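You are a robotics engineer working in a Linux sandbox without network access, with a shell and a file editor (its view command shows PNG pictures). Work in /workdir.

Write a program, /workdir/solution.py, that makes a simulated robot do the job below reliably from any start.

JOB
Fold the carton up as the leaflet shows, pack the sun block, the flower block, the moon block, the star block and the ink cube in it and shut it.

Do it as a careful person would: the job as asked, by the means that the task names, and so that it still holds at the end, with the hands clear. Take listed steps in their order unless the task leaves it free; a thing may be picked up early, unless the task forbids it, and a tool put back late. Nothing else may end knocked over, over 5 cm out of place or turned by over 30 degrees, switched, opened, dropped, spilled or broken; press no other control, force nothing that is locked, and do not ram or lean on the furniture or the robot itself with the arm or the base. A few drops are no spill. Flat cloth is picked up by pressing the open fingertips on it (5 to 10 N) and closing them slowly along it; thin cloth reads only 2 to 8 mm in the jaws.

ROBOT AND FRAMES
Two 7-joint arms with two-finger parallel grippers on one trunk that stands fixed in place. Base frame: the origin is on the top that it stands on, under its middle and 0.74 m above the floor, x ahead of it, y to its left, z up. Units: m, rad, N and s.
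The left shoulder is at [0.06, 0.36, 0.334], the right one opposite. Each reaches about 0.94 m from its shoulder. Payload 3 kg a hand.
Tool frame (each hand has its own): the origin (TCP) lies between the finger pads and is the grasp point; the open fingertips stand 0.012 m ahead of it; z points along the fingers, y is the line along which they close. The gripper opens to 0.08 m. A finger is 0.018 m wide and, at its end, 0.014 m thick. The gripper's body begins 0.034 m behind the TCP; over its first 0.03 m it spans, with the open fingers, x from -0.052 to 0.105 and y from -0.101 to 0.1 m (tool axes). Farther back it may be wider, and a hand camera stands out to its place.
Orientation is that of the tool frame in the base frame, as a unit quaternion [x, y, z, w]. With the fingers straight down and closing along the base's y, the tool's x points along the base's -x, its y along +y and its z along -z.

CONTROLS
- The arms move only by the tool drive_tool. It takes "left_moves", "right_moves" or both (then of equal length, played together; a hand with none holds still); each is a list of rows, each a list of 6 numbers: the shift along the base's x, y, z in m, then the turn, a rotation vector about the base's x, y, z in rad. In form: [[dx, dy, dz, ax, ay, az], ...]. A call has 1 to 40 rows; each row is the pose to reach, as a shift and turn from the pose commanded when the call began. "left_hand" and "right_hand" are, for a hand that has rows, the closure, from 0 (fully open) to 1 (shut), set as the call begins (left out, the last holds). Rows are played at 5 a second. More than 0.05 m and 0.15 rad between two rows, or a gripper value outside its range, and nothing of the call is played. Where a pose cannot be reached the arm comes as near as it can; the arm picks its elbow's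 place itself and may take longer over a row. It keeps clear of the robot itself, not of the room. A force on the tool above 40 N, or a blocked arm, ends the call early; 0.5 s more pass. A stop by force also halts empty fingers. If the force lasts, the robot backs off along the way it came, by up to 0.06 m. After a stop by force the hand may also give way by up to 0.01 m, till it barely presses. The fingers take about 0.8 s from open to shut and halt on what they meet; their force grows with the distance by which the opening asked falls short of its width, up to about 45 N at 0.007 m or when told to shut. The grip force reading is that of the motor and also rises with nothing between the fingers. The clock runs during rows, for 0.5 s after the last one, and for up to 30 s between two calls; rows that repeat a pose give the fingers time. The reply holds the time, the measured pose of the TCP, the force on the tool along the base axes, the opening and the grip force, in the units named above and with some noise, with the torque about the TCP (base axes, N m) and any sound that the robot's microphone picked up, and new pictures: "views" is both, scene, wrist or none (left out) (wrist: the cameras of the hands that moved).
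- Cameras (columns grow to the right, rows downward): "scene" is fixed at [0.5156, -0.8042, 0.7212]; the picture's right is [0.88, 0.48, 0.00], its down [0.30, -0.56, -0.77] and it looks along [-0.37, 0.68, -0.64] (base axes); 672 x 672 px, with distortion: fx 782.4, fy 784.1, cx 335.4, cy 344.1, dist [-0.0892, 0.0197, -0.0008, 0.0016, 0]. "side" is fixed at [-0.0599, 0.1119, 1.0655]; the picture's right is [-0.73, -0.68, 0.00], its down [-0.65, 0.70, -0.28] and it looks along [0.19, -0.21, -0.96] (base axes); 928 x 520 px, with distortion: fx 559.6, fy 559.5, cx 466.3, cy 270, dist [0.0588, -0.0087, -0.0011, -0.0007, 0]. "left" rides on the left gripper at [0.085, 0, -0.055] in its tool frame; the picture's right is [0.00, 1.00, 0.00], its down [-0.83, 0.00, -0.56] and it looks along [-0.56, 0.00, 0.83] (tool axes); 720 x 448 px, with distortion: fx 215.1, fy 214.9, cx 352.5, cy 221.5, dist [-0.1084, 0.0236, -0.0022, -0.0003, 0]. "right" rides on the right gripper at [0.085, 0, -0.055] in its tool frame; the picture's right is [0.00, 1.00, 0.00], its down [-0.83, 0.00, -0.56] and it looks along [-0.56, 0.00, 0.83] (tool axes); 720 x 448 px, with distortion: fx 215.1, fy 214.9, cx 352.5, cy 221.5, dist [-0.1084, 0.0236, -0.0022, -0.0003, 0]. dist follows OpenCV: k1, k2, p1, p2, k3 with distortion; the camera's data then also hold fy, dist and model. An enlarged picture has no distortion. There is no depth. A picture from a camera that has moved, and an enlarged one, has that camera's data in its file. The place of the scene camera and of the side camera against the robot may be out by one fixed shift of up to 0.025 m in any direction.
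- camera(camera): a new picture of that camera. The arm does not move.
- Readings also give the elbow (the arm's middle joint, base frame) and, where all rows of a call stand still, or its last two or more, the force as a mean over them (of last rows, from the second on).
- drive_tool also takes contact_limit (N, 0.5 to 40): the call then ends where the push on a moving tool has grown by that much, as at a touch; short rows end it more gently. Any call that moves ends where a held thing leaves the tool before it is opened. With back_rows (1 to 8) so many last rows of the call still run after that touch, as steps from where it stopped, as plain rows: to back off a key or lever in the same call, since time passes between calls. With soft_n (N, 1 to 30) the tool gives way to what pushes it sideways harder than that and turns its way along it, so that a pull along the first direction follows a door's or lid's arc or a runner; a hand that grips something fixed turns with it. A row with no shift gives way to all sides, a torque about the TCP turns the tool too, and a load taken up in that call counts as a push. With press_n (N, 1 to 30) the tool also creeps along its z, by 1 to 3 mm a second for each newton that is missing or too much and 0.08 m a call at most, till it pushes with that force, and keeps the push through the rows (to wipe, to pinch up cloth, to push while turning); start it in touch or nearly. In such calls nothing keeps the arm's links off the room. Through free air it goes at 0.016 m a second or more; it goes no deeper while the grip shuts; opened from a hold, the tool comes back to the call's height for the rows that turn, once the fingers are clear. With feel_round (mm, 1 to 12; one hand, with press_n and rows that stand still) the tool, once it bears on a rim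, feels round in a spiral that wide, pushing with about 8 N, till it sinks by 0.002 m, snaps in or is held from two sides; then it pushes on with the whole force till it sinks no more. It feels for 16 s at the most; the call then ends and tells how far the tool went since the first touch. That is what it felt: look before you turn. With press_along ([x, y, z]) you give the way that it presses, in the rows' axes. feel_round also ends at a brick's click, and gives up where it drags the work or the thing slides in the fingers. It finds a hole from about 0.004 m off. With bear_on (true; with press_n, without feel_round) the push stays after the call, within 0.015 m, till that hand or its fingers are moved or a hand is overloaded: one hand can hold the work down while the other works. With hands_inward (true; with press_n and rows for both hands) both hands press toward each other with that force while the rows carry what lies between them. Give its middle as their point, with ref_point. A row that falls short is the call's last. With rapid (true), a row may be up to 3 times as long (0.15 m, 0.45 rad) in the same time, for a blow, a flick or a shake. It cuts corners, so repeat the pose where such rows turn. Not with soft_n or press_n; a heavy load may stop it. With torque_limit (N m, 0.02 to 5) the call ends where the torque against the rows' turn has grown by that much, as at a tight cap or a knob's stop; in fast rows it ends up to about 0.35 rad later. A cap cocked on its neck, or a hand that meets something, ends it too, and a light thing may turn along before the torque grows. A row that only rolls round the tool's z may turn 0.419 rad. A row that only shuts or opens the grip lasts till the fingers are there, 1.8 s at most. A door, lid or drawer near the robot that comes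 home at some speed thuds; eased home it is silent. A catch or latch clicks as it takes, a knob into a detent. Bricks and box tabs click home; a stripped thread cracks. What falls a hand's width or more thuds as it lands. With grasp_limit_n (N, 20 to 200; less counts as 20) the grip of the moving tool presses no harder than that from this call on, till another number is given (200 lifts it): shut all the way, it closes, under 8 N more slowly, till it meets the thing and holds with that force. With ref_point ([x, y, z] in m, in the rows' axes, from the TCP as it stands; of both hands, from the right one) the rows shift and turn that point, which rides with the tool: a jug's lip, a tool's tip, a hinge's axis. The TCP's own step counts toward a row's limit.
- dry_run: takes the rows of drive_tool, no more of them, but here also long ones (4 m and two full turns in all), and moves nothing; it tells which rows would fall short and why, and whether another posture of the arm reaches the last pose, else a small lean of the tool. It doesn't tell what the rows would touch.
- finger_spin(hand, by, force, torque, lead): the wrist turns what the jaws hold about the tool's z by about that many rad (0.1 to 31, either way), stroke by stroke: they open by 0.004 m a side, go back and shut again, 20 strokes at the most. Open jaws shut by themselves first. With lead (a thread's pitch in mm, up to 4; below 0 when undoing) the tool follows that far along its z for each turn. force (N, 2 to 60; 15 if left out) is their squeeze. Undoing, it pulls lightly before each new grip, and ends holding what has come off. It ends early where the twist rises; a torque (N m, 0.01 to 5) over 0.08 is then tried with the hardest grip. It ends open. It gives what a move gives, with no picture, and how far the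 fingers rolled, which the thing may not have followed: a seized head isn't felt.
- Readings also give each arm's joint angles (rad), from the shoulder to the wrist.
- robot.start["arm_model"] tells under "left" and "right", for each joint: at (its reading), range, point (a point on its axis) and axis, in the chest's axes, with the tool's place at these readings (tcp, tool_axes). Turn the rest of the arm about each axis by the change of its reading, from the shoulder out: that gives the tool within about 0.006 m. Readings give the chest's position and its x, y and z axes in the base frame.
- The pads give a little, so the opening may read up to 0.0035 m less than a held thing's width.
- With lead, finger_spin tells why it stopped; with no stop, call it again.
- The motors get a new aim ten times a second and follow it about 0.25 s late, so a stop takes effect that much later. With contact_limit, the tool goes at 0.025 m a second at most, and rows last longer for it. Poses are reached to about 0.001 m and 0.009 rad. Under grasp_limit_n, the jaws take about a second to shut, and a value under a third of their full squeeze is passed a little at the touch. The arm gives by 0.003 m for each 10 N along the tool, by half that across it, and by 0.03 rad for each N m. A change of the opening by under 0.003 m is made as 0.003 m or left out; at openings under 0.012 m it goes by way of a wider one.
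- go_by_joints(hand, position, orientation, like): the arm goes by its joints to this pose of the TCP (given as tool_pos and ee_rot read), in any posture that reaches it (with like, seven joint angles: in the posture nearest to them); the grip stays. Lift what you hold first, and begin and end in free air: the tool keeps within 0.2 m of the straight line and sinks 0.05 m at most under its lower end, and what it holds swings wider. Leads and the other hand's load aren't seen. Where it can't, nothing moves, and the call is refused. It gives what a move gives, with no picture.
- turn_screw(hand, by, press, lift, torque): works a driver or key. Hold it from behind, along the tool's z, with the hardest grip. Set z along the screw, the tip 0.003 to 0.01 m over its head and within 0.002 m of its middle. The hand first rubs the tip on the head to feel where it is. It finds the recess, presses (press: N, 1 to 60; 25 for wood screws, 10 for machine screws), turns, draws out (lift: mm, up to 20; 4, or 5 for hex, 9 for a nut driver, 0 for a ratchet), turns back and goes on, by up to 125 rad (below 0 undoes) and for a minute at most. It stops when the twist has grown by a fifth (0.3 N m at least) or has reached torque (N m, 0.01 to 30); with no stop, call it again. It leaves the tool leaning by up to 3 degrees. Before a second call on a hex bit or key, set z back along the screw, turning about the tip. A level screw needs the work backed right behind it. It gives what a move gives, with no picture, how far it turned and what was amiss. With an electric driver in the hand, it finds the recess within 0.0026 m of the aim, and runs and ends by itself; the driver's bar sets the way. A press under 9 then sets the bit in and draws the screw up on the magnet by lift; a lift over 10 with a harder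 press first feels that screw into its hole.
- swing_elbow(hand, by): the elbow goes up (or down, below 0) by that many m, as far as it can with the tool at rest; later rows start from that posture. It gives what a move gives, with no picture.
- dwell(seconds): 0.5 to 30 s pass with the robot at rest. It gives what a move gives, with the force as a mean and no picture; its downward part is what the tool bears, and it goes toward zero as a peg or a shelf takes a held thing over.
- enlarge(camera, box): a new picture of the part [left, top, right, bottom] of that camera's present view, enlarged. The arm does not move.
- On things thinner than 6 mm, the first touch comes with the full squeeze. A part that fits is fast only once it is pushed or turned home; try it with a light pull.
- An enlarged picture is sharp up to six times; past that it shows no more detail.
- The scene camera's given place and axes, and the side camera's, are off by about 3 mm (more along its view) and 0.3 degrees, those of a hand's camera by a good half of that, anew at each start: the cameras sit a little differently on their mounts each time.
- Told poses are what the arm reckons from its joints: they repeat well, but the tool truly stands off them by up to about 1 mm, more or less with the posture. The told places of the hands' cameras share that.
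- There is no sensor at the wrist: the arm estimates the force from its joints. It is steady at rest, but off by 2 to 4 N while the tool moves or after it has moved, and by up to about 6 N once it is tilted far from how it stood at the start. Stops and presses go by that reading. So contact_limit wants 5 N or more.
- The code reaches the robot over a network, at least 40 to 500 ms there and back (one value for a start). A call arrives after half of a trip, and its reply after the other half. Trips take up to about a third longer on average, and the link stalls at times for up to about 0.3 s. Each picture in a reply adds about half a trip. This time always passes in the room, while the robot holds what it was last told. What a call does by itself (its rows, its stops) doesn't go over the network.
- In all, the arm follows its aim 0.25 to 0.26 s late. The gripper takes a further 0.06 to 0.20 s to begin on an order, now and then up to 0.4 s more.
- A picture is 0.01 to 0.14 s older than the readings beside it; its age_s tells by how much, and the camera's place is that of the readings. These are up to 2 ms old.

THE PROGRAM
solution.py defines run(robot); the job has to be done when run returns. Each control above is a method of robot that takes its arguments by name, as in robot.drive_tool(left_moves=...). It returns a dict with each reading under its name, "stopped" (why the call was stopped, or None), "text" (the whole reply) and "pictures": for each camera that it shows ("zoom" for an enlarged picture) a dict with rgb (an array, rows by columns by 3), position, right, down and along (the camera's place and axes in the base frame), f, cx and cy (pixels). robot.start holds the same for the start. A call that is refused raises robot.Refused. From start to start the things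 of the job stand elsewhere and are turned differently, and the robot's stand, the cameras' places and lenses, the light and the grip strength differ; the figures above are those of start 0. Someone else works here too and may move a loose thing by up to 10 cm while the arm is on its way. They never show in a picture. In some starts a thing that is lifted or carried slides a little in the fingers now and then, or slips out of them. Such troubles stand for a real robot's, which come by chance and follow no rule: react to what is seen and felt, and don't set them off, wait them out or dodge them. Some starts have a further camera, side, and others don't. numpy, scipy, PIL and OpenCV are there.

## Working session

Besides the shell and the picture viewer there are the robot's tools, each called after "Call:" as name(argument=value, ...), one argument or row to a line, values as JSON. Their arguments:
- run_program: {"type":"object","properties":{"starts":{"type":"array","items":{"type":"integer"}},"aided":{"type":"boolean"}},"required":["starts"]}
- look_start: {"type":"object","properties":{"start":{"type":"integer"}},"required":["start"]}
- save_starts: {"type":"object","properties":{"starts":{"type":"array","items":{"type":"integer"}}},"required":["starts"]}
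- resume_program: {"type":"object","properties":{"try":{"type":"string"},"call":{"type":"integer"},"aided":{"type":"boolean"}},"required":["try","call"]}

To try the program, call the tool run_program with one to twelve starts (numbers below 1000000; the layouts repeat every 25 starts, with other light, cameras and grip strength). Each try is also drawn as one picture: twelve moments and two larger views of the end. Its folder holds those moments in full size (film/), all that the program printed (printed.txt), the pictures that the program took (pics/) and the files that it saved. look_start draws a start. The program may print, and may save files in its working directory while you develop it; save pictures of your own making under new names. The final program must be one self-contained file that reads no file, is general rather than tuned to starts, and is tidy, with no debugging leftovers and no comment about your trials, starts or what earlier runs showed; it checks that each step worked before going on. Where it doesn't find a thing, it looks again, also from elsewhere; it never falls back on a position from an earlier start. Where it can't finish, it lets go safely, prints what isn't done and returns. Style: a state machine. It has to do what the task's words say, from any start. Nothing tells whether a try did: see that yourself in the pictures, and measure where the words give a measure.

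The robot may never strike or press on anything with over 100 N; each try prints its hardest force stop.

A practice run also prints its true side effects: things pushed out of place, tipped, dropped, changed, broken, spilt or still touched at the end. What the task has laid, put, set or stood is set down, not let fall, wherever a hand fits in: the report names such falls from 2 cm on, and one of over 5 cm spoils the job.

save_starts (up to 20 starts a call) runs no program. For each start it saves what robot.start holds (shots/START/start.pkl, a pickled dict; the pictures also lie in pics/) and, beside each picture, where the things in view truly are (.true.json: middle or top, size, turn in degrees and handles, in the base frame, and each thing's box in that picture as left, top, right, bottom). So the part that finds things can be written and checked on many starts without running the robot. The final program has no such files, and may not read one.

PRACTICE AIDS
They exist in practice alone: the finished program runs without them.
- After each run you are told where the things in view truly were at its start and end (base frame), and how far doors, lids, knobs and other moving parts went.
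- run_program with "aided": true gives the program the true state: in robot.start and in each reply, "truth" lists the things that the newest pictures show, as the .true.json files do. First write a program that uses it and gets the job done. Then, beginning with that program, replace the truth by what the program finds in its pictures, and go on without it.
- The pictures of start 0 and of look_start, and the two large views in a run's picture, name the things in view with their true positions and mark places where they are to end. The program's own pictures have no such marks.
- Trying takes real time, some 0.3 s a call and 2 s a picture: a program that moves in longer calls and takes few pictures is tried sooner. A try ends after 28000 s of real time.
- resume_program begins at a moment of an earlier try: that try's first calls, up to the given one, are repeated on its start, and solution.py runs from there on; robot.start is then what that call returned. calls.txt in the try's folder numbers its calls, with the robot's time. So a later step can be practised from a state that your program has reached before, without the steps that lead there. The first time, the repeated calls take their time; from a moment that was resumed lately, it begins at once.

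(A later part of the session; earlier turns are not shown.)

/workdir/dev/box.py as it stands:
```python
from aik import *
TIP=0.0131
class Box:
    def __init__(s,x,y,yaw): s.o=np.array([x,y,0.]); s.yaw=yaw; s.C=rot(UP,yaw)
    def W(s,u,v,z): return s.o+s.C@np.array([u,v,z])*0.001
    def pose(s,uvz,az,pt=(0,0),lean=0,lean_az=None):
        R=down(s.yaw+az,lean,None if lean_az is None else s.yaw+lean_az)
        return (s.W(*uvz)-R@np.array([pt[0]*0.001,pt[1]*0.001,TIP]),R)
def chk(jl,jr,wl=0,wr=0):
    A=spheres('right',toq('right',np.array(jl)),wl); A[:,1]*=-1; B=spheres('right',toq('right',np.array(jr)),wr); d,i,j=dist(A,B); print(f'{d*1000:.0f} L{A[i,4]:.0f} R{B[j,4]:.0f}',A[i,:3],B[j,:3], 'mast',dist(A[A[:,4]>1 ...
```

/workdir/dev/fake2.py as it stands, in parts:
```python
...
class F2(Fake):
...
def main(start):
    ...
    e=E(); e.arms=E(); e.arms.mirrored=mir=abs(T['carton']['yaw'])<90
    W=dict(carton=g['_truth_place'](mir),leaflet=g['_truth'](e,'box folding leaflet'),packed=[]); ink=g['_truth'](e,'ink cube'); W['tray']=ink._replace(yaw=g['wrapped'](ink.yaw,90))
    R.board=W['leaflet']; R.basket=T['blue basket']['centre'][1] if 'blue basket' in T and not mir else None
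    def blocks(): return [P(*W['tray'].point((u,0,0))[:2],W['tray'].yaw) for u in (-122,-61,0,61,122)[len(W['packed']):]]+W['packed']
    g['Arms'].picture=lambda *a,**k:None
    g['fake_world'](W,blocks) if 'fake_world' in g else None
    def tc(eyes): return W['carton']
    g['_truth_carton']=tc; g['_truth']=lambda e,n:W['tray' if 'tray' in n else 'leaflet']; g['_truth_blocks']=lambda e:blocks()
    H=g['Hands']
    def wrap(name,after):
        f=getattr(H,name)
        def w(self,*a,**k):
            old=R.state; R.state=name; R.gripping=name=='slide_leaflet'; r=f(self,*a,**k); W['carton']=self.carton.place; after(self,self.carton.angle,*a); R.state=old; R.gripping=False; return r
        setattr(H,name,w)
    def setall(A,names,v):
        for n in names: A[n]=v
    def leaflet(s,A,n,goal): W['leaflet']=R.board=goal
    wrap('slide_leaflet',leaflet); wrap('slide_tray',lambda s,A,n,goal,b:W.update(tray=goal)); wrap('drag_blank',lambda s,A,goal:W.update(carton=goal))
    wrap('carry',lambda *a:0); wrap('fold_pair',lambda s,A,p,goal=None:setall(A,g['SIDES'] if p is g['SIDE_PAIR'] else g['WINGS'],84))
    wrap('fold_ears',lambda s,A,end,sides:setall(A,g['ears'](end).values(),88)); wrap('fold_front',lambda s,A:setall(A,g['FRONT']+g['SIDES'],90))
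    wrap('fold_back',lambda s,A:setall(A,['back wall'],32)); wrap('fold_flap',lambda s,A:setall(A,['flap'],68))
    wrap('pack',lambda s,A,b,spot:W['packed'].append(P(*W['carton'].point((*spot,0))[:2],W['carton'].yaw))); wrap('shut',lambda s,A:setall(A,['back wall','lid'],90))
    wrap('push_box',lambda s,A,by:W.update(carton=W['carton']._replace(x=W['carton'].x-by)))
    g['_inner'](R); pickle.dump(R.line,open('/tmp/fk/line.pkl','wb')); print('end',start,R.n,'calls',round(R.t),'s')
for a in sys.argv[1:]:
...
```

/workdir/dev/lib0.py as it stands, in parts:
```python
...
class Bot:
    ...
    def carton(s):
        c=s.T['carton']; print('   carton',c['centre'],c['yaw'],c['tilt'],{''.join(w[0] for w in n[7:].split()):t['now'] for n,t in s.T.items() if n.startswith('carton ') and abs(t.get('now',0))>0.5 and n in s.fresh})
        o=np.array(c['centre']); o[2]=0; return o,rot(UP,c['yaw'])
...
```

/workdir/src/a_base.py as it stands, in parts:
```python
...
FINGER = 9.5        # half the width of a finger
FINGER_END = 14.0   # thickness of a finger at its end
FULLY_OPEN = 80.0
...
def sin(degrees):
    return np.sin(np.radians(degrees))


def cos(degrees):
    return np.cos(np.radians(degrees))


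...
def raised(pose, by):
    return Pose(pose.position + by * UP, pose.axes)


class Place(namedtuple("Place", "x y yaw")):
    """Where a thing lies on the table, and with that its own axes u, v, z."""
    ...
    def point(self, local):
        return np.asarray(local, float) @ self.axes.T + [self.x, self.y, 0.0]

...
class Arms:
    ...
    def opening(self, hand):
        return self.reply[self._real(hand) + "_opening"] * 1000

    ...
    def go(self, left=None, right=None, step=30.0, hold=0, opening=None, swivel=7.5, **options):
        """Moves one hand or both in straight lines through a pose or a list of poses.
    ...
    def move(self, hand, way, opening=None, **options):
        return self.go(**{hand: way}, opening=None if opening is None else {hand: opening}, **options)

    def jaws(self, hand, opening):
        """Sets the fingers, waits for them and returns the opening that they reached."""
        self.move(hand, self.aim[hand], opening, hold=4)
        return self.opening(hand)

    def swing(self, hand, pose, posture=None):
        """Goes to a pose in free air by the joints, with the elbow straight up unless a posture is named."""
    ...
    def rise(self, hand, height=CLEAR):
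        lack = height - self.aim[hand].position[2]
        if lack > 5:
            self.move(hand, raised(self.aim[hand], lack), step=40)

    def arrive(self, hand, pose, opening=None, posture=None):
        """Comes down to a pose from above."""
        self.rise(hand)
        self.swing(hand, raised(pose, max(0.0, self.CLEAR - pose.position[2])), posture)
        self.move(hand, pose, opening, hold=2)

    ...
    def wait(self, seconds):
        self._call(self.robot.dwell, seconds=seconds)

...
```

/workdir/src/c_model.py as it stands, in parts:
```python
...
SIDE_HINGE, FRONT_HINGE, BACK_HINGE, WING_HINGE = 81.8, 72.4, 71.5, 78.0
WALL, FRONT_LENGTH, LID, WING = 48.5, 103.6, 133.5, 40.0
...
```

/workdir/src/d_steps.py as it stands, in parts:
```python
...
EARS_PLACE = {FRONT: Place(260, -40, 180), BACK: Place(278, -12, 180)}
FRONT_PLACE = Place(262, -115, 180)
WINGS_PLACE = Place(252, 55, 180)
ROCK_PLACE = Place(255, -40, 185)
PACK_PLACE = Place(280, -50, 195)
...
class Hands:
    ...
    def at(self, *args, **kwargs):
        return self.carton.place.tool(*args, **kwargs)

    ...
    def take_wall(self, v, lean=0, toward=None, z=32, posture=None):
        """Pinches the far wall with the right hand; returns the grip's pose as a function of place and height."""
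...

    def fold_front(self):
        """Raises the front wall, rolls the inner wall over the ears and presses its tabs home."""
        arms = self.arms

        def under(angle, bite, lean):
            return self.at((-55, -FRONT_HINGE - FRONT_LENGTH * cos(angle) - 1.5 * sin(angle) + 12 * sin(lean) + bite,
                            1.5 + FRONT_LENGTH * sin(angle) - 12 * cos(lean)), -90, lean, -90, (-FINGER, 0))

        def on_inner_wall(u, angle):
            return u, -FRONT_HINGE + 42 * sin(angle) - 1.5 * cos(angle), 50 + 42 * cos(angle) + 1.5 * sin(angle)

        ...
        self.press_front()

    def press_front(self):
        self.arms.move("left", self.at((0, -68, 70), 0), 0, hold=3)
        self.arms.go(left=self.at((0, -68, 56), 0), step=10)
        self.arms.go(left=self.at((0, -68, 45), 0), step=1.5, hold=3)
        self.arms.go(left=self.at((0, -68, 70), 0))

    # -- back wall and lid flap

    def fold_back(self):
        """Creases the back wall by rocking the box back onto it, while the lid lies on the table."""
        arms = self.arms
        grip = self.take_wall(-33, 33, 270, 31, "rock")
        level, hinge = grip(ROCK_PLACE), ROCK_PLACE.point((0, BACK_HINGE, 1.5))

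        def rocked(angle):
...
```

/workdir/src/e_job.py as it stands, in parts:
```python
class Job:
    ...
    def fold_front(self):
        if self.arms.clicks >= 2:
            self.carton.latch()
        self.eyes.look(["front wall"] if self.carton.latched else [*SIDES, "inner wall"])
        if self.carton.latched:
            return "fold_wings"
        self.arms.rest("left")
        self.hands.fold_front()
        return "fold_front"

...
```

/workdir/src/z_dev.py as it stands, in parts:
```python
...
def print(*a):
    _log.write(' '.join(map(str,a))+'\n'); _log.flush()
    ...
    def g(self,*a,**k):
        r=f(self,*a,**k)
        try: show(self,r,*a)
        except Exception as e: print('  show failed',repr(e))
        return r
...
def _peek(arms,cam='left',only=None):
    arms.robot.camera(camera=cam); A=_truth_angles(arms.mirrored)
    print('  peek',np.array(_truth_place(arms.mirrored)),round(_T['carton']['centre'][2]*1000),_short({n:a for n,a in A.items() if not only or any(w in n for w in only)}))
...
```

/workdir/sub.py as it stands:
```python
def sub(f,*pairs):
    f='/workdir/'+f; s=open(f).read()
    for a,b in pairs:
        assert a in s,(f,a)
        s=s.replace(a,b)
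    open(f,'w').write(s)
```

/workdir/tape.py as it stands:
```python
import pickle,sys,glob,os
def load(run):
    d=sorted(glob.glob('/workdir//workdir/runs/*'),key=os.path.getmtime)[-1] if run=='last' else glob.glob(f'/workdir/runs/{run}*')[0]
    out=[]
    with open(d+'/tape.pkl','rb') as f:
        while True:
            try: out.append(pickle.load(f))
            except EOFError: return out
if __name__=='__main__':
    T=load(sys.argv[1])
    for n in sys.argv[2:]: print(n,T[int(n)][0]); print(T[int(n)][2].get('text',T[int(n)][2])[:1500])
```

```bash
cd /workdir; python3 - <<'E'
s=open('dev/fake2.py').read()
i=s.index("    def blocks():"); j=s.index("    H=g['Hands']")
s=s[:i]+'''    def blocks():
        B={n:P(*W['tray'].point((u,0,0))[:2],W['tray'].yaw) for n,u in zip(g['BLOCKS'],np.array((-122,-61,61,122,0))*(-1 if mir else 1))}
        B.update(zip(g['BLOCKS'],W['packed'])); return B
    g['Arms'].picture=lambda *a,**k:None
    class Plan:
        def __init__(s,*a,**k): pass
        def search(s,marks,*a):
            if marks is g['TRAY_MARKS']: return W['tray']
            if marks is g['LEAFLET_MARKS']: return W['leaflet'] or P(0,0,0)
            c=W['carton']; return P(c.x,-c.y,180-c.yaw) if mir else c
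        def quality(s,marks,place): return float(place.x!=0)
    def find(self,*a): self.place=W['carton']; return 1
    g['Plan']=Plan; g['find_blocks']=lambda plan:blocks(); g['Carton'].find=find; g['mount_error']=lambda *a:np.zeros(3)
'''+s[j:]
i=s.index("    wrap('carry'"); j=s.index("    wrap('pack'")
s=s[:i]+'''    for n in dir(H):
        if n.startswith(('fold_','carry','raise_','roll_')): wrap(n,lambda *a:0)
    wrap('press_front',lambda s,A:setattr(s.arms,'clicks',2))
'''+s[j:]
s=s.replace("wrap('push_box',lambda s,A,by:W.update(carton=W['carton']._replace(x=W['carton'].x-by)))","wrap('push_box',lambda *a:0)")
s=s.replace("g['_inner'](R);","g['print']=lambda *a:print(R.n,*a) if 'TROUBLE' in str(a[0]) or 'often' in str(a[0]) else 0\n    g['_inner'](R);")
open('dev/fake2.py','w').write(s)
E
cat dev/fake.py | head -90; time ./fk 3
```

```text
"kinematic stand-in for the robot: checks clearances of solution.py offline"
import sys,os; sys.path.insert(0,'/workdir'); sys.path.insert(0,'/workdir/dev')
from box import *
from tape import load
class Refused(Exception): pass
def arm(h,q,w):
    S=spheres('right',q,w)
    if h=='left': S[:,1]*=-1
    return S
class Fake:
    Refused=Refused
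    def __init__(s,o,n,foot=0.42):
        s.start=o; s.q={h:toq('right',np.array(o[h+'_joint angles'])) for h in ('left','right')}; s.w={h:o[h+'_opening'] for h in s.q}; s.n=n; s.foot=foot; s.t=o['t']
    def tcp(s,h):
        F=fk('right',s.q[h])[8]; M=MY if h=='left' else np.eye(3); return M@F[:3,3],M@F[:3,:3]@M
    def reply(s,text=''):
        o={'t':round(s.t,1),'stopped':None,'text':text,'pictures':{},'truth':[]}
        for h in s.q:
            p,R=s.tcp(h); o.update({h+'_tool_pos':list(p),h+'_ee_rot':list(Rot.from_matrix(R).as_quat()),h+'_wrist_force':[0,0,0],h+'_ft_torque':[0,0,0],h+'_opening':s.w[h],h+'_grasp_force':0,h+'_joint angles':list(toj('right',s.q[h]))})
        return o
    def margins(s,moved):
        S={h:arm(h,s.q[h],s.w[h]) for h in s.q}; c={}
        d,i,j=dist(S['left'],S['right']); c[f'arms']=(d,f'L{S["left"][i,4]:.0f}R{S["right"][j,4]:.0f}')
        for h in moved:
            A=S[h]; L=A[:,4]; m=A[L>=2]; q=s.q[h]; l=np.minimum(q-LO,HI-q); t=A[(L>=3)&(L<9)]
            c[h[0]+' mast']=(dist(m,MAST)[0],''); c[h[0]+' own']=(min(dist(A[L>=6],A[L<=2])[0],dist(A[L==5],A[L<=1])[0],dist(A[L>=8],A[L==5])[0]+0.02),'')
            c[h[0]+' leaf']=(leaf(m[:,:3],m[:,3],s.foot,y1=0.2)+0.01,''); c[h[0]+' table']=((t[:,2]-t[:,3]).min()+0.012,''); c[h[0]+' lim']=(l.min()*0.3,f'J{l.argmin()+1}')
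        return c
    def solve(s,h,p,R):
        M=MY if h=='left' else np.eye(3); q,ok=ik('right',M@p,M@R@M,s.q[h],lim=False); s.q[h]=q; return ok
    def report(s,cs,moved,what):
        bad=[]
        for k in cs[0]:
            i=int(np.argmin([c[k][0] for c in cs])); d,x=cs[i][k]
            if d<0.022: bad.append(f'{k} {d*1000:.0f}{x}@{i}/{len(cs)}')
        if bad or '-v' in sys.argv: print(s.n,what,' '.join(f'{h[0]}={np.round(s.tcp(h)[0]*1000).astype(int).tolist()} q={toj("right",s.q[h]).round(1).tolist()}' for h in moved).replace(', ',','),'|','; '.join(bad))
    def drive_tool(s,**kw):
        s.n+=1; moved=[h for h in s.q if h+'_moves' in kw]; P={h:s.tcp(h) for h in moved}; cs=[]
        for h in moved:
            if h+'_hand' in kw: s.w[h]=0.08*(1-kw[h+'_hand'])
        for i in range(len(kw[moved[0]+'_moves'])):
            for h in moved:
                r=np.array(kw[h+'_moves'][i])
                if not s.solve(h,P[h][0]+r[:3],Rot.from_rotvec(r[3:]).as_matrix()@P[h][1]): print(s.n,'IK fails',h,i)
            cs.append(s.margins(moved)); s.t+=0.2
        s.t+=0.6; s.report(cs,moved,''); return s.reply()
    def go_by_joints(s,hand,position,orientation,like=None):
        s.n+=1; M=MY if hand=='left' else np.eye(3); Q=aik('right',M@np.array(position),M@Rot.from_quat(orientation).as_matrix()@M,720)
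        ref=s.q[hand] if like is None else toq('right',np.array(like)); q=Q[np.linalg.norm(Q-ref,axis=1).argmin()]
        Rr=M@Rot.from_quat(orientation).as_matrix()@M; x,ok=ik('right',M@np.array(position),Rr,ref)
        for _ in range(12):
            N=np.linalg.svd(jac(fk('right',x)))[2][-1]; x,ok=ik('right',M@np.array(position),Rr,x+0.7*N*(N@(ref-x)))
        if ok and np.linalg.norm(x-ref)<np.linalg.norm(q-ref): q=x
        q0=s.q[hand]; cs=[]
        for t in np.linspace(0,1,16): s.q[hand]=q0+(q-q0)*t; cs.append(s.margins([hand]))
        s.report(cs,[hand],'joints'); return s.reply()
    def __getattr__(s,name):
        def call(**kw):
            s.n+=1; o=s.reply(); o['pictures']={kw.get('camera','x'):{},'zoom':{}}; s.t+=kw.get('seconds',0); return o
        return call
if __name__=='__main__':
    src=open('/workdir/solution.py').read(); os.makedirs('/tmp/fk',exist_ok=True); os.chdir('/tmp/fk'); g={}; exec(compile(src,'solution.py','exec'),g)
    if g['_RESUME']:
        T=load(g['_RESUME'][0].split('/')[-2][:3]); n=g['_RESUME'][1]; o=[e[2] for e in T[:n+1] if 'left_tool_pos' in e[2]][-1]
    else: n=0; o=dict(load(sys.argv[1])[0][2]); o['pictures']={}
    g['_Tape']._pack=lambda s,o:{}
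    g['run'](Fake(o,n)); L=open('log.txt').read().split('=== live')[-1]
    print('\n'.join(l for l in L.split('\n') if 'gap' in l or 'REPLAY' in l)); print(L[L.find('Traceback'):] if 'Traceback' in L else 'end')
39 fold_pair  l=[106,-140,19] q=[1.2,0.5,0.2,2.3,-0.4,0.3,1.8] r=[398,-140,19] q=[0.2,0.4,0.2,2.6,-0.6,0.2,1.0] | l mast 15@5/7
40 fold_pair  l=[106,-140,11] q=[1.2,0.5,0.2,2.3,-0.4,0.3,1.8] r=[398,-140,11] q=[0.2,0.4,0.2,2.6,-0.7,0.1,1.1] | l mast 14@3/5
49 fold_pair  l=[114,-140,17] q=[1.2,0.5,0.2,2.3,-0.5,0.3,1.8] r=[390,-140,17] q=[0.2,0.4,0.3,2.6,-0.6,0.2,1.0] | l mast 13@9/13
75 fold_ears joints r=[298,-168,140] q=[0.2,-0.4,0.6,3.0,0.5,0.5,-1.2] | r lim 10J4@15/16
76 fold_ears  r=[298,-168,21] q=[0.5,0.3,-0.1,2.9,-0.9,-0.0,-0.2] | r lim 9J4@0/6
80 fold_ears  l=[382,56,34] q=[0.7,0.4,0.0,2.5,0.1,0.3,1.2] | l basket 6@2/3
81 fold_ears  l=[302,-2,34] q=[1.2,0.4,-0.2,2.6,0.3,0.1,1.7] | l basket 14@0/21
87 fold_ears  l=[144,56,35] q=[1.8,0.2,-0.4,2.8,-0.1,0.3,1.2] | l mast 12@2/3
88 fold_ears  l=[205,-4,33] q=[0.3,0.4,0.6,2.6,-0.8,0.2,-1.0] | l mast 12@0/32
91 fold_ears  r=[298,-168,70] q=[-0.1,0.0,0.7,3.0,-0.1,0.1,-0.8] | r lim 12J4@1/2
92   r=[298,-168,140] q=[0.1,-0.4,0.8,3.0,0.6,0.5,-1.3] | r lim 12J4@0/2
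93  joints r=[350,-480,330] q=[-0.4,-0.8,-0.0,2.8,0.0,1.1,-0.2] | r lim 14J4@0/16
107 fold_ears  l=[278,128,21] q=[0.5,0.3,0.0,2.8,-0.9,0.0,-0.4] | l lim 20J4@0/6
119 fold_ears  r=[226,-42,35] q=[0.4,0.4,0.4,2.6,-1.7,0.0,-0.3] | r flip 2@24/32
121 fold_ears  r=[237,-107,78] q=[0.1,0.0,0.6,2.9,-1.4,0.2,0.8] | r flip 2@5/17
122 fold_ears  r=[174,-59,77] q=[0.3,0.1,0.9,2.8,-0.3,0.6,-1.5] | r lim 19J4@4/25
130 fold_front  r=[366,-62,82] q=[0.8,0.2,0.0,2.6,1.5,0.3,-2.2] | r flip 13@1/4
131 fold_front  r=[366,-62,44] q=[0.8,0.3,0.0,2.5,1.7,0.3,-2.4] | r flip 7@4/5
132 fold_front  r=[360,-62,44] q=[0.8,0.3,0.0,2.5,1.8,0.3,-2.5] | r flip 6@0/6
133 fold_front  r=[344,-165,58] q=[0.7,0.2,-0.1,2.8,1.7,0.4,-2.6] | r flip 6@2/15
135 fold_front  l=[317,83,16] q=[1.3,0.4,-0.4,2.6,1.8,0.3,-2.3] | l flip 5@4/7; l basket 17@4/7
136 fold_front  l=[317,66,16] q=[1.3,0.4,-0.3,2.6,1.8,0.3,-2.3] | l flip 5@0/7; l basket 20@0/7
137 fold_front  l=[317,62,32] q=[1.4,0.4,-0.3,2.6,1.7,0.2,-2.2] r=[344,-165,41] q=[0.7,0.2,-0.1,2.7,1.8,0.4,-2.7] | l flip 6@0/8; r flip 5@6/8
138 fold_front  l=[317,-32,106] q=[1.7,0.3,-0.7,2.5,0.5,0.4,-0.9] | l flip 9@0/40
139 fold_front  l=[307,-72,61] q=[1.4,0.4,-0.2,2.4,1.3,0.2,-1.7] | arms 20L5R6@19/21; l flip 19@19/21
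142 fold_front  l=[317,55,110] q=[1.6,0.1,-0.6,2.8,0.6,0.2,-1.2] r=[344,-165,43] q=[0.7,0.2,-0.1,2.7,1.8,0.4,-2.7] | r flip 6@0/2
146 fold_front  l=[252,-60,38] q=[1.3,0.4,-0.0,2.5,1.1,0.1,0.2] | arms 15L8R8@10/12
147 fold_front  r=[344,-165,45] q=[0.7,0.2,-0.1,2.7,1.8,0.4,-2.7] | arms 14L8R8@0/4; r flip 6@0/4
148 fold_front  r=[387,-208,103] q=[0.6,-0.0,-0.1,2.8,0.9,0.3,-1.9] | r flip 9@0/4
237   r=[58,209,83] q=[0.8,0.6,0.7,2.2,-0.9,0.4,0.7] | arms 19L2R6@2/7
253 pack  r=[246,-33,23] q=[0.5,0.4,0.2,2.6,-1.4,-0.1,0.2] | r flip 18@4/6
254 pack  r=[246,-33,23] q=[0.5,0.4,0.2,2.6,-1.4,-0.1,0.2] | r flip 18@0/5
275 pack  r=[256,-68,23] q=[0.4,0.4,0.2,2.6,-1.7,-0.1,0.5] | r flip 8@4/6
276 pack  r=[256,-68,23] q=[0.4,0.4,0.2,2.6,-1.7,-0.1,0.5] | r flip 8@0/5
298 shut  l=[359,61,33] q=[0.4,0.4,0.4,2.7,0.3,-0.1,-0.9] | l basket 11@4/6
302 shut  l=[350,93,78] q=[0.1,0.2,0.6,2.8,0.3,-0.0,-0.9] | l basket 10@2/8
end 3 343 calls 605 s
real	0m17.909s
user	0m15.743s
sys	0m1.891s
```

```bash
cd /workdir; python3 - <<'E'
s=open('src/d_steps.py').read()
i=s.index('    def fold_front(self):'); j=s.index('    # -- back wall and lid flap')
s=s[:i]+'''    def on_inner_wall(self, u, angle):
        """A point near the end of the inner wall, bent by an angle over the upright front wall."""
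        return u, -FRONT_HINGE + 42 * sin(angle) - 1.5 * cos(angle), 50 + 42 * cos(angle) + 1.5 * sin(angle)

    def straddle(self, v, z, y, lean=0):
        """The left hand across the front wall, with the point that is y behind the middle of its fingers at (v, z)."""
        return self.at((10, v, z), 0, lean, -90, (0, -y))

    def raise_front(self):
        """Creases the front wall upright and the inner wall over the ears, and lets them spring back halfway."""
        arms = self.arms

        def under(angle, bite, lean):
            return self.at((-55, -FRONT_HINGE - FRONT_LENGTH * cos(angle) - 1.5 * sin(angle) + 12 * sin(lean) + bite,
                            1.5 + FRONT_LENGTH * sin(angle) - 12 * cos(lean)), -90, lean, -90, (-FINGER, 0))

        def creasing(angle):
            return self.at(self.on_inner_wall(-45, angle), -90, 3 + angle / 6, -90, (-FINGER, 0))

        # The right hand lifts the carton a little, so that a left finger gets under the front edge.
        grip = self.take_wall(44, 25, 90, posture="hold wall")
        place = self.carton.place = FRONT_PLACE
        arms.go(right=grip(place, 46), step=8, swivel=3, hold=1)
        arms.arrive("left", under(9, -14, 15), 0, "raise front")
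        arms.go(left=under(9, 3.5, 15), step=3, hold=1)
        arms.go(left=[under(13, 4, 15), under(18, 4, 15)], right=[grip(place, 38), grip(place, 29.5)], step=3, hold=1)
        arms.go(left=[under(*point) for point in ((25, 3, 15), (32, 3, 15), (40, 3, 15), (50, 2, 12), (60, 2, 8),
                                                  (70, 1, 5), (75, 1, 4), (80, 1, 3), (85, 1, 3), (90, 0, 3))], step=4, hold=1)
        arms.go(left=[creasing(angle) for angle in (5, 15, 30, 45, 60, 75, 90)], step=5, hold=1)
        arms.wait(5)
        arms.go(left=[creasing(angle) for angle in (70, 50, 30, 10)] + [under(angle, -3, 10) for angle in (80, 65, 50)], step=12)
        arms.go(left=raised(under(50, -20, 10), 30), right=grip(place, 31.5))
        self.carton.angle.update({"front wall": 50, "wall top": 50, "inner wall": 5})
        arms.jaws("right", 32)
        arms.go(right=self.at((-SIDE_HINGE, 60, 75), 90, 25, 90))

    def roll_front(self):
        """Rolls the inner wall over the ears: the open left hand pushes it in with one finger and straddles both walls.

        The right hand bears on the back ears, which holds the box and sets the side walls upright, so that the
        front ears do not stick up.
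        """
        arms, gap = self.arms, 46
        outside = gap / 2 + FINGER_END

        def on_ears(z):
            return self.at((0, 69, z), 90, 8, 90)

        arms.arrive("right", on_ears(72), FULLY_OPEN, "hold lid")
        arms.go(right=on_ears(52), step=4)
        arms.move("right", on_ears(45), 66, step=2, hold=2)
        arms.rise("left")
        arms.swing("left", self.straddle(-135, 125, outside), "roll front")
        arms.move("left", self.straddle(-135, 80, outside, 6), gap)
        arms.go(left=[self.straddle(*point, outside, 12) for point in
                      [(-108, 74), (-85, 85), *(self.on_inner_wall(0, angle)[1:] for angle in (15, 30, 45, 60, 75))]], step=8, hold=1)
        arms.go(left=[self.straddle(v, z, gap / 2, 12) for v, z in ((-31, 54), (-30, 44), (-29.5, 30))], step=4, hold=1)
        arms.go(right=[on_ears(66), self.at((-60, 110, 110), 90, 8, 90)])
        self.squeeze_front()

    def squeeze_front(self):
        """Works the inner wall upright against the outer one, by as many squeezes as it takes."""
        arms = self.arms
        for gap, z in ((36, 25), (28, 21), (22, 17), (28, 11)):
            arms.move("left", self.straddle(-74.4, z, -gap / 2), gap, step=5, hold=2)
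        for _ in range(10):
            arms.move("left", self.straddle(-74.4, 12, -4.5), 0, hold=4)
            if arms.opening("left") < 11:
                break
            arms.move("left", self.straddle(-72, 11, -12), 28, hold=3)
        arms.move("left", self.straddle(-69, 14, 0), 50, hold=3)
        arms.go(left=self.straddle(-69, 80, 0))
        self.press_front()

    def press_front(self):
        self.arms.move("left", self.at((0, -68, 70), 0), 0, hold=3)
        self.arms.go(left=self.at((0, -68, 56), 0), step=10)
        self.arms.go(left=self.at((0, -68, 45), 0), step=1.5, hold=3)
        self.arms.go(left=self.at((0, -68, 70), 0))

'''+s[j:]
open('src/d_steps.py','w').write(s)
from sub import sub
sub('src/e_job.py',('        self.hands.fold_front()\n','        self.hands.raise_front()\n        self.hands.roll_front()\n'))
E
./fk 3 | grep "front"
```

```text
130 raise_front  r=[366,-62,82] q=[0.8,0.2,0.0,2.6,1.5,0.3,-2.2] | r flip 13@1/4
131 raise_front  r=[366,-62,44] q=[0.8,0.3,0.0,2.5,1.7,0.3,-2.4] | r flip 7@4/5
132 raise_front  r=[360,-62,44] q=[0.8,0.3,0.0,2.5,1.8,0.3,-2.5] | r flip 6@0/6
133 raise_front  r=[344,-165,58] q=[0.7,0.2,-0.1,2.8,1.7,0.4,-2.6] | r flip 6@2/15
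135 raise_front  l=[317,83,16] q=[1.3,0.4,-0.4,2.6,1.8,0.3,-2.3] | l flip 5@4/7; l basket 17@4/7
136 raise_front  l=[317,66,16] q=[1.3,0.4,-0.3,2.6,1.8,0.3,-2.3] | l flip 5@0/7; l basket 20@0/7
137 raise_front  l=[317,62,32] q=[1.4,0.4,-0.3,2.6,1.7,0.2,-2.2] r=[344,-165,41] q=[0.7,0.2,-0.1,2.7,1.8,0.4,-2.7] | l flip 6@0/8; r flip 5@6/8
138 raise_front  l=[317,-32,106] q=[1.7,0.3,-0.7,2.5,0.5,0.4,-0.9] | l flip 9@0/40
139 raise_front  l=[307,-72,61] q=[1.4,0.4,-0.2,2.4,1.3,0.2,-1.7] | arms 20L5R6@19/21; l flip 19@19/21
142 raise_front  l=[317,55,110] q=[1.6,0.1,-0.6,2.8,0.6,0.2,-1.2] r=[344,-165,43] q=[0.7,0.2,-0.1,2.7,1.8,0.4,-2.7] | r flip 6@0/2
143 raise_front  r=[344,-165,43] q=[0.7,0.2,-0.1,2.7,1.8,0.4,-2.7] | r flip 6@0/5
144 raise_front  r=[344,-181,87] q=[0.7,0.0,-0.1,2.8,1.5,0.4,-2.4] | r flip 9@0/2
145 roll_front  r=[344,-181,140] q=[0.6,-0.2,-0.1,2.9,1.1,0.4,-2.0] | r flip 20@0/2
146 roll_front joints r=[262,-186,140] q=[-0.9,0.5,1.8,2.8,2.2,-0.6,-3.0] | r lim 1J6@15/16; r flip -8@15/16
147 roll_front  r=[262,-186,85] q=[-0.5,0.4,1.4,2.8,2.1,-0.3,-2.9] | r flip -7@0/4
148 roll_front  r=[262,-186,65] q=[-0.3,0.3,1.2,2.8,2.0,-0.2,-2.7] | r flip -4@0/5
149 roll_front  r=[262,-186,58] q=[-0.2,0.3,1.1,2.8,2.0,-0.2,-2.7] | r flip -1@0/6
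153 roll_front  l=[252,-44,67] q=[1.4,0.3,-0.1,2.6,1.0,0.1,0.3] | arms 6L8R8@18/20
154 roll_front  l=[252,-60,38] q=[1.3,0.4,-0.0,2.5,1.1,0.1,0.2] | arms -12L8R8@7/12
155 roll_front  r=[322,-227,123] q=[-0.9,0.6,1.6,2.7,2.1,-0.6,-3.2] | arms -7L8R8@0/4; r lim -16J6@3/4; r flip -5@3/4
```

```bash
cd /workdir; python3 - <<'E'
from sub import sub
sub('src/d_steps.py',
('''        self.carton.angle.update({"front wall": 50, "wall top": 50, "inner wall": 5})
''','''        arms.go(left=raised(arms.aim["left"], 40), right=grip(ROLL_PLACE, 33), step=10, hold=1)
        self.carton.place = ROLL_PLACE
        self.carton.angle.update({"front wall": 50, "wall top": 50, "inner wall": 5})
'''),
('FRONT_PLACE = Place(262, -115, 180)\n','FRONT_PLACE = Place(262, -115, 180)\nROLL_PLACE = Place(262, -65, 180)\n'),
('return self.at((0, 69, z), 90, 8, 90)','return self.at((0, 69, z), 90, 22, 90)'),
('on_ears(72), FULLY_OPEN, "hold lid")','on_ears(72), FULLY_OPEN, "hold wall")'),
('self.at((-60, 110, 110), 90, 8, 90)','self.at((-70, 110, 100), 90, 15, 90)'))
E
./fk 3 | grep "front"|tail -n +10
```

```text
142 raise_front  l=[317,55,110] q=[1.6,0.1,-0.6,2.8,0.6,0.2,-1.2] r=[344,-165,43] q=[0.7,0.2,-0.1,2.7,1.8,0.4,-2.7] | r flip 6@0/2
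143 raise_front  l=[317,55,150] q=[1.5,-0.1,-0.6,2.8,0.1,0.3,-0.9] r=[344,-115,45] q=[0.8,0.3,-0.0,2.7,1.8,0.3,-2.6] | r flip 5@5/7
144 raise_front  r=[344,-115,45] q=[0.8,0.3,-0.0,2.7,1.8,0.3,-2.6] | r flip 5@0/5
145 raise_front  r=[344,-131,87] q=[0.7,0.1,-0.0,2.8,1.6,0.3,-2.4] | r flip 8@0/2
146 roll_front  r=[344,-131,140] q=[0.7,-0.1,-0.0,2.9,1.2,0.3,-2.0] | r flip 17@0/2
147 roll_front joints r=[262,-139,140] q=[2.2,-0.7,-1.3,2.8,1.9,-0.4,-2.7] | r flip 1@15/16
148 roll_front  r=[262,-139,84] q=[2.3,-0.1,-1.4,2.9,1.9,0.1,-2.5] | r flip 2@1/4
149 roll_front  r=[262,-139,64] q=[2.3,0.3,-1.3,2.9,2.0,0.5,-2.4] | r flip 0@4/5
150 roll_front  r=[262,-139,57] q=[2.3,0.3,-1.2,2.9,2.0,0.5,-2.4] | r flip -0@3/6
151 roll_front joints l=[252,107,138] q=[1.2,-0.3,-0.3,3.0,-0.2,0.4,1.1] | l lim 17J4@15/16
152 roll_front  l=[252,108,89] q=[1.5,-0.1,-0.6,3.0,0.3,0.1,0.6] | l lim 7J4@1/2
153 roll_front  l=[252,6,67] q=[1.8,0.3,-0.5,2.7,1.3,0.2,-0.0] | l lim 19J4@0/20; l flip 17@3/20
154 roll_front  l=[252,-10,38] q=[1.7,0.4,-0.4,2.5,1.5,0.2,-0.2] | arms -1L5R5@10/12; l flip 14@10/12
155 roll_front  r=[332,-178,113] q=[1.3,-0.2,-0.7,3.0,0.6,0.2,-1.6] | arms 8L5R6@0/4; r lim 9J4@2/4; r flip 2@0/4
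```

```bash
cd /workdir; python3 - <<'E'
from sub import sub
s=open('src/d_steps.py').read()
i=s.index('        arms.go(left=raised(arms.aim["left"], 40)'); j=s.index('    def squeeze_front')
s=s[:i]+'''        self.carton.angle.update({"front wall": 50, "wall top": 50, "inner wall": 5})

    def roll_front(self):
        """Rolls the inner wall over the ears: the open left hand pushes it in with one finger and straddles both walls."""
        arms, gap = self.arms, 46
        outside = gap / 2 + FINGER_END
        arms.swing("left", self.straddle(-125, 110, outside), "roll front")
        arms.move("left", self.straddle(-125, 85, outside, 6), gap)
        arms.go(left=[self.straddle(*point, outside, 12) for point in
                      [(-108, 78), (-85, 87), *(self.on_inner_wall(0, angle)[1:] for angle in (15, 30, 45, 60, 75))]], step=8, hold=1)
        arms.go(left=[self.straddle(v, z, gap / 2, 12) for v, z in ((-31, 54), (-30, 44), (-29.5, 30))], step=4, hold=1)
        arms.move("right", raised(arms.aim["right"], 1.5), 32, hold=3)
        arms.go(right=[self.at((-SIDE_HINGE, 60, 66), 90, 25, 90), self.at((-125, 90, 90), 90, 15, 90)])
        self.squeeze_front()

'''+s[j:]
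s=s.replace('ROLL_PLACE = Place(262, -65, 180)\n','')
open('src/d_steps.py','w').write(s)
E
cat > dev/x1.py <<'E'
def experiment(job):
    arms=job.arms; self=job.hands; gap=46; S=self.straddle; L=27
    def pk(): _peek(arms,'left',['wall','near side','near front'])
    outside = gap / 2 + FINGER_END
    arms.swing("left", S(-125, 110, outside, 0), "roll front")
    arms.move("left", S(-125, 85, outside, 6), gap)
    arms.go(left=[S(-108, 78, outside,12), S(-85, 87, outside,15)]+[S(*self.on_inner_wall(0, a)[1:], outside,l) for a,l in ((15,18), (30,22), (45,27), (55,33))],step=8); pk()
    for p in [S(-85, 46, -gap / 2,35),S(-79, 45, -gap / 2,35),S(-74.5, 44, -gap / 2,35),S(-74, 42, -gap / 2,24),S(-74, 38, -gap / 2,12),S(-74, 32, -gap / 2,12),S(-74, 26, -gap / 2,12),S(-74, 21, -gap / 2,12)]:
        arms.go(left=p,step=4,swivel=4,hold=1); pk()
    arms.wait(3); pk()
    arms.jaws('right',32); pk()
E
./mx 080_start108 163 dev/x1.py
```

```text
ok
```

Call:
resume_program(
  try="080_start108",
  call=163,
  aided=true,
)

```text
start 108: the program ran to its end; ended at 522 s after 24 calls; force stops 0; side effects: order tray was pushed out of place; gift box inner is still touched; picture: runs/082_start108/film.png
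truly, at the start (base frame, m): carton middle [0.13, -0.146, 0.002], turned 172.0 degrees; sun block middle [0.043, 0.131, 0.014], turned -87.0 degrees; carton inside top [0.13, -0.148, 0.003], turned 172.0 degrees; flower block middle [0.104, 0.134, 0.014], turned -87.0 degrees; moon block middle [0.226, 0.142, 0.014], turned -87.0 degrees; star block middle [0.287, 0.146, 0.014], turned -87.0 degrees; ink cube middle [0.165, 0.138, 0.014], turned -87.0 degrees; yellow t-shirt middle [0.481, 0.35, 0.036], its own corners (two of the hem, then the upper outer ends) [[0.402, 0.345, 0.005], [0.474, 0.353, 0.005], [0.53, 0.251, 0.005], [0.426, 0.426, 0.005]], the middle of its top edge [0.565, 0.327, 0.009], 20% lying open; blue basket middle [0.478, 0.34, 0.04], turned -90.0 degrees; box folding leaflet middle [0.4, -0.226, 0.133], turned -95.0 degrees; carton left front ear middle [0.248, -0.064, 0.002], turned to -0.0 degrees (shut 90.0, open 0.0)
truly, at the end (base frame, m): carton middle [0.263, -0.115, 0.002], turned -180.0 degrees; sun block middle [0.057, 0.213, 0.014], turned -90.0 degrees; carton inside top [0.263, -0.117, 0.003], turned -180.0 degrees; flower block middle [0.118, 0.213, 0.014], turned -90.0 degrees; moon block middle [0.24, 0.213, 0.014], turned -90.0 degrees; star block middle [0.301, 0.213, 0.014], turned -90.0 degrees; ink cube middle [0.179, 0.212, 0.014], turned -90.0 degrees; carton inner wall middle [0.263, -0.072, 0.039], turned to 26.3 degrees (shut 90.0, open 0.0); carton wall top middle [0.263, -0.048, 0.05], turned to 91.9 degrees (shut 90.0, open 0.0); carton front wall middle [0.263, -0.044, 0.026], turned to 90.5 degrees (shut 90.0, open 0.0); carton left back ear middle [0.317, -0.186, 0.026], turned to 84.3 degrees (shut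 90.0, open 0.0); carton right front ear middle [0.211, -0.05, 0.025], turned to 96.4 degrees (shut 90.0, open 0.0); carton left side middle [0.344, -0.115, 0.026], turned to 89.7 degrees (shut 90.0, open 0.0); carton right side middle [0.182, -0.115, 0.026], turned to 91.6 degrees (shut 90.0, open 0.0); carton back wall middle [0.263, -0.212, 0.002], turned to 0.0 degrees (shut 90.0, open 0.0); carton right back ear middle [0.209, -0.183, 0.025], turned to 90.9 degrees (shut 90.0, open 0.0)
truly, parts that move: carton left front ear turns from 90 (shut) to 0 (open) degrees: -0 at the start, -0 to 90.1 on the way, 90 at the end; carton left back ear turns from 90 (shut) to 0 (open) degrees: 84.4 at the start, 84.3 to 84.4 on the way, 84.3 at the end; carton left side turns from 90 (shut) to 0 (open) degrees: 89.9 at the start, 89.7 to 89.9 on the way, 89.7 at the end; carton inner wall turns from 90 (shut) to 0 (open) degrees: 4.9 at the start, 4.9 to 27.6 on the way, 26.3 at the end; carton back wall turns from 90 (shut) to 0 (open) degrees: 0 at the start, 0 to 0 on the way, 0 at the end; carton wall top turns from 90 (shut) to 0 (open) degrees: 50.3 at the start, 50.3 to 91.9 on the way, 91.9 at the end; carton front wall turns from 90 (shut) to 0 (open) degrees: 51.2 at the start, 51.1 to 90.6 on the way, 90.5 at the end; carton right back ear turns from 90 (shut) to 0 (open) degrees: 91 at the start, 90.9 to 91 on the way, 90.9 at the end
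```

```bash
cd /workdir; ./lv 082
```

```text
=== live from here
#163 drive l=317,55,110 F=0,1,-1 op=0 r=344,-164,45 F=-0,-2,3 op=3
#164 go_by l=252,47,123 F=0,2,0 op=0
#165 drive l=252,49,94 F=-0,1,2 op=46
#166 drive l=252,-38,66 F=1,0,2 op=47 | [ 263. -115.  180.] 2 fw=70 wt=76 iw=8 ns=81 nfe=88
#168 drive l=252,-41,70 F=-1,1,1 op=46 | [ 263. -115.  180.] 2 fw=75 wt=67 iw=8 ns=81 nfe=88
#170 drive l=253,-47,69 F=-1,2,0 op=47 | [ 263. -115.  180.] 2 fw=81 wt=64 iw=7 ns=81 nfe=90
#172 drive l=252,-51,68 F=0,2,1 op=47 | [ 263. -115.  180.] 2 fw=85 wt=61 iw=7 ns=81 nfe=95
#174 drive l=251,-57,64 F=-1,2,1 op=47 | [ 263. -115.  180.] 2 fw=87 wt=72 iw=9 ns=84 nfe=100
#176 drive l=252,-61,56 F=2,0,3 op=47 | [ 263. -115.  180.] 2 fw=89 wt=85 iw=11 ns=89 nfe=102
#178 drive l=252,-61,52 F=1,0,3 op=47 | [ 263. -115.  180.] 2 fw=90 wt=90 iw=12 ns=91 nfe=102
#180 drive l=252,-60,47 F=-0,3,7 op=46 | [ 263. -115.  180.] 2 fw=90 wt=90 iw=18 ns=92 nfe=100
#182 drive l=252,-60,42 F=-0,3,8 op=46 | [ 263. -115.  180.] 2 fw=91 wt=88 iw=27 ns=92 nfe=98
#184 dwell | [ 263. -115.  180.] 2 fw=90 wt=91 iw=28 ns=92 nfe=97
#186 drive r=344,-164,44 F=-1,-1,1 op=32 | [ 263. -115.  180.] 2 fw=90 wt=92 iw=26 ns=92 nfe=96
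```

```bash
cd /workdir; grep -h "left the tool" runs/0[5-8]*/log.txt | cut -c1-130 | sort | uniq | head; python3 - <<'E'
import sys; sys.path.insert(0,'/workdir')
from tape import load
import numpy as np
for run in ('071_start104','080_start103','067'):
  T=load(run); w={'left':1,'right':1}; out={'left':[],'right':[]}
  for i,(n,kw,r) in enumerate(T):
    for h in w:
        if h+'_hand' in kw: w[h]=kw[h+'_hand']
        if w[h]==1 and h+'_opening' in r and i and h+'_moves' in kw: out[h].append(round(r[h+'_opening']*1000,1))
  print(out)
E
```

```text
#163 drive l=252,-56,37 F=1,-1,3 op=28 STOP stopped in row 3 (left hand): the held thing left the tool; the commanded pose is now 
#185 drive l=262,-47,70 F=-0,-0,2 op=0 STOP stopped in row 2 (left hand): the held thing left the tool; the commanded pose is now 
[w 28] #138 t=288.9 STOP stopped in row 3 (left hand): the held thing left the tool; the commanded pose is now the measured one
{'left': [79.9, 3.0, 3.0, 3.0, 3.0, 0.0, 0.0, 0.0, 0.0, 0.0, 0.0, 0.0, 0.0, 0.0, 0.0, 0.0, 0.0, 0.0, 0.0, 0.0, 0.0, 0.0, 19.2, 16.2, 9.2, 0.0, 0.0, 0.0, 0.0, 0.0, 3.0, 3.0], 'right': [79.9, 2.4, 2.4, 2.4, 2.4, 2.4, 2.4, 0.0, 0.0, 0.0, 0.0, 0.0, 0.0, 0.0, 0.0, 0.0, 0.0, 0.0, 2.7, 2.7, 2.7, 2.7, 2.4, 2.4, 2.4, 2.4, 2.7, 2.7, 2.7, 2.7, 2.4, 2.4, 2.4, 29.4, 29.4, 29.4, 29.4, 29.4, 29.4, 30.5, 30.5, 30.5, 29.4, 29.4, 29.4, 29.4, 29.4, 29.4, 2.4, 2.4]}
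{'left': [80.0, 2.9, 2.9, 0.0, 0.0, 0.0, 0.0, 0.0, 0.0, 0.0, 0.0, 0.0, 0.0, 0.0, 0.0, 0.0, 0.0, 0.0, 0.0, 0.0, 8.9, 0.0, 0.0, 0.0, 0.0, 0.0], 'right': [80.0, 2.1, 2.1, 2.3, 2.3, 2.3, 2.3, 0.0, 0.0, 0.0, 0.0, 0.0, 0.0, 0.0, 0.0, 0.0, 0.0, 0.0, 2.5, 2.5, 2.5, 2.5, 2.3, 2.3, 2.3, 2.3, 2.7, 2.7, 2.7, 2.7, 2.7, 2.7, 2.7, 29.3, 29.3, 29.3, 29.3, 29.1, 29.1, 29.3, 29.3, 29.3, 29.3, 29.3, 29.3]}
{'left': [80.1, 2.9, 2.9, 0.0, 0.0, 0.0, 0.0, 0.0, 0.0, 0.0, 0.0, 0.0, 0.0, 0.0, 0.0, 0.0, 0.0, 0.0, 0.0, 0.0, 9.2, 0.0, 0.0, 0.0, 0.0, 0.0], 'right': [80.1, 2.0, 2.0, 2.4, 2.4, 2.4, 2.4, 0.0, 0.0, 0.0, 0.0, 0.0, 0.0, 0.0, 0.0, 0.0, 0.0, 0.0, 2.6, 2.6, 2.6, 2.6, 2.4, 2.4, 2.7, 2.6, 2.7, 2.6, 2.7, 2.7, 2.6, 2.6, 2.6, 29.2, 29.2, 29.2, 29.2, 29.2, 29.2, 30.3, 30.3, 30.3, 29.2, 29.2, 29.2, 29.2, 29.1, 29.1, 2.0, 2.0]}
```

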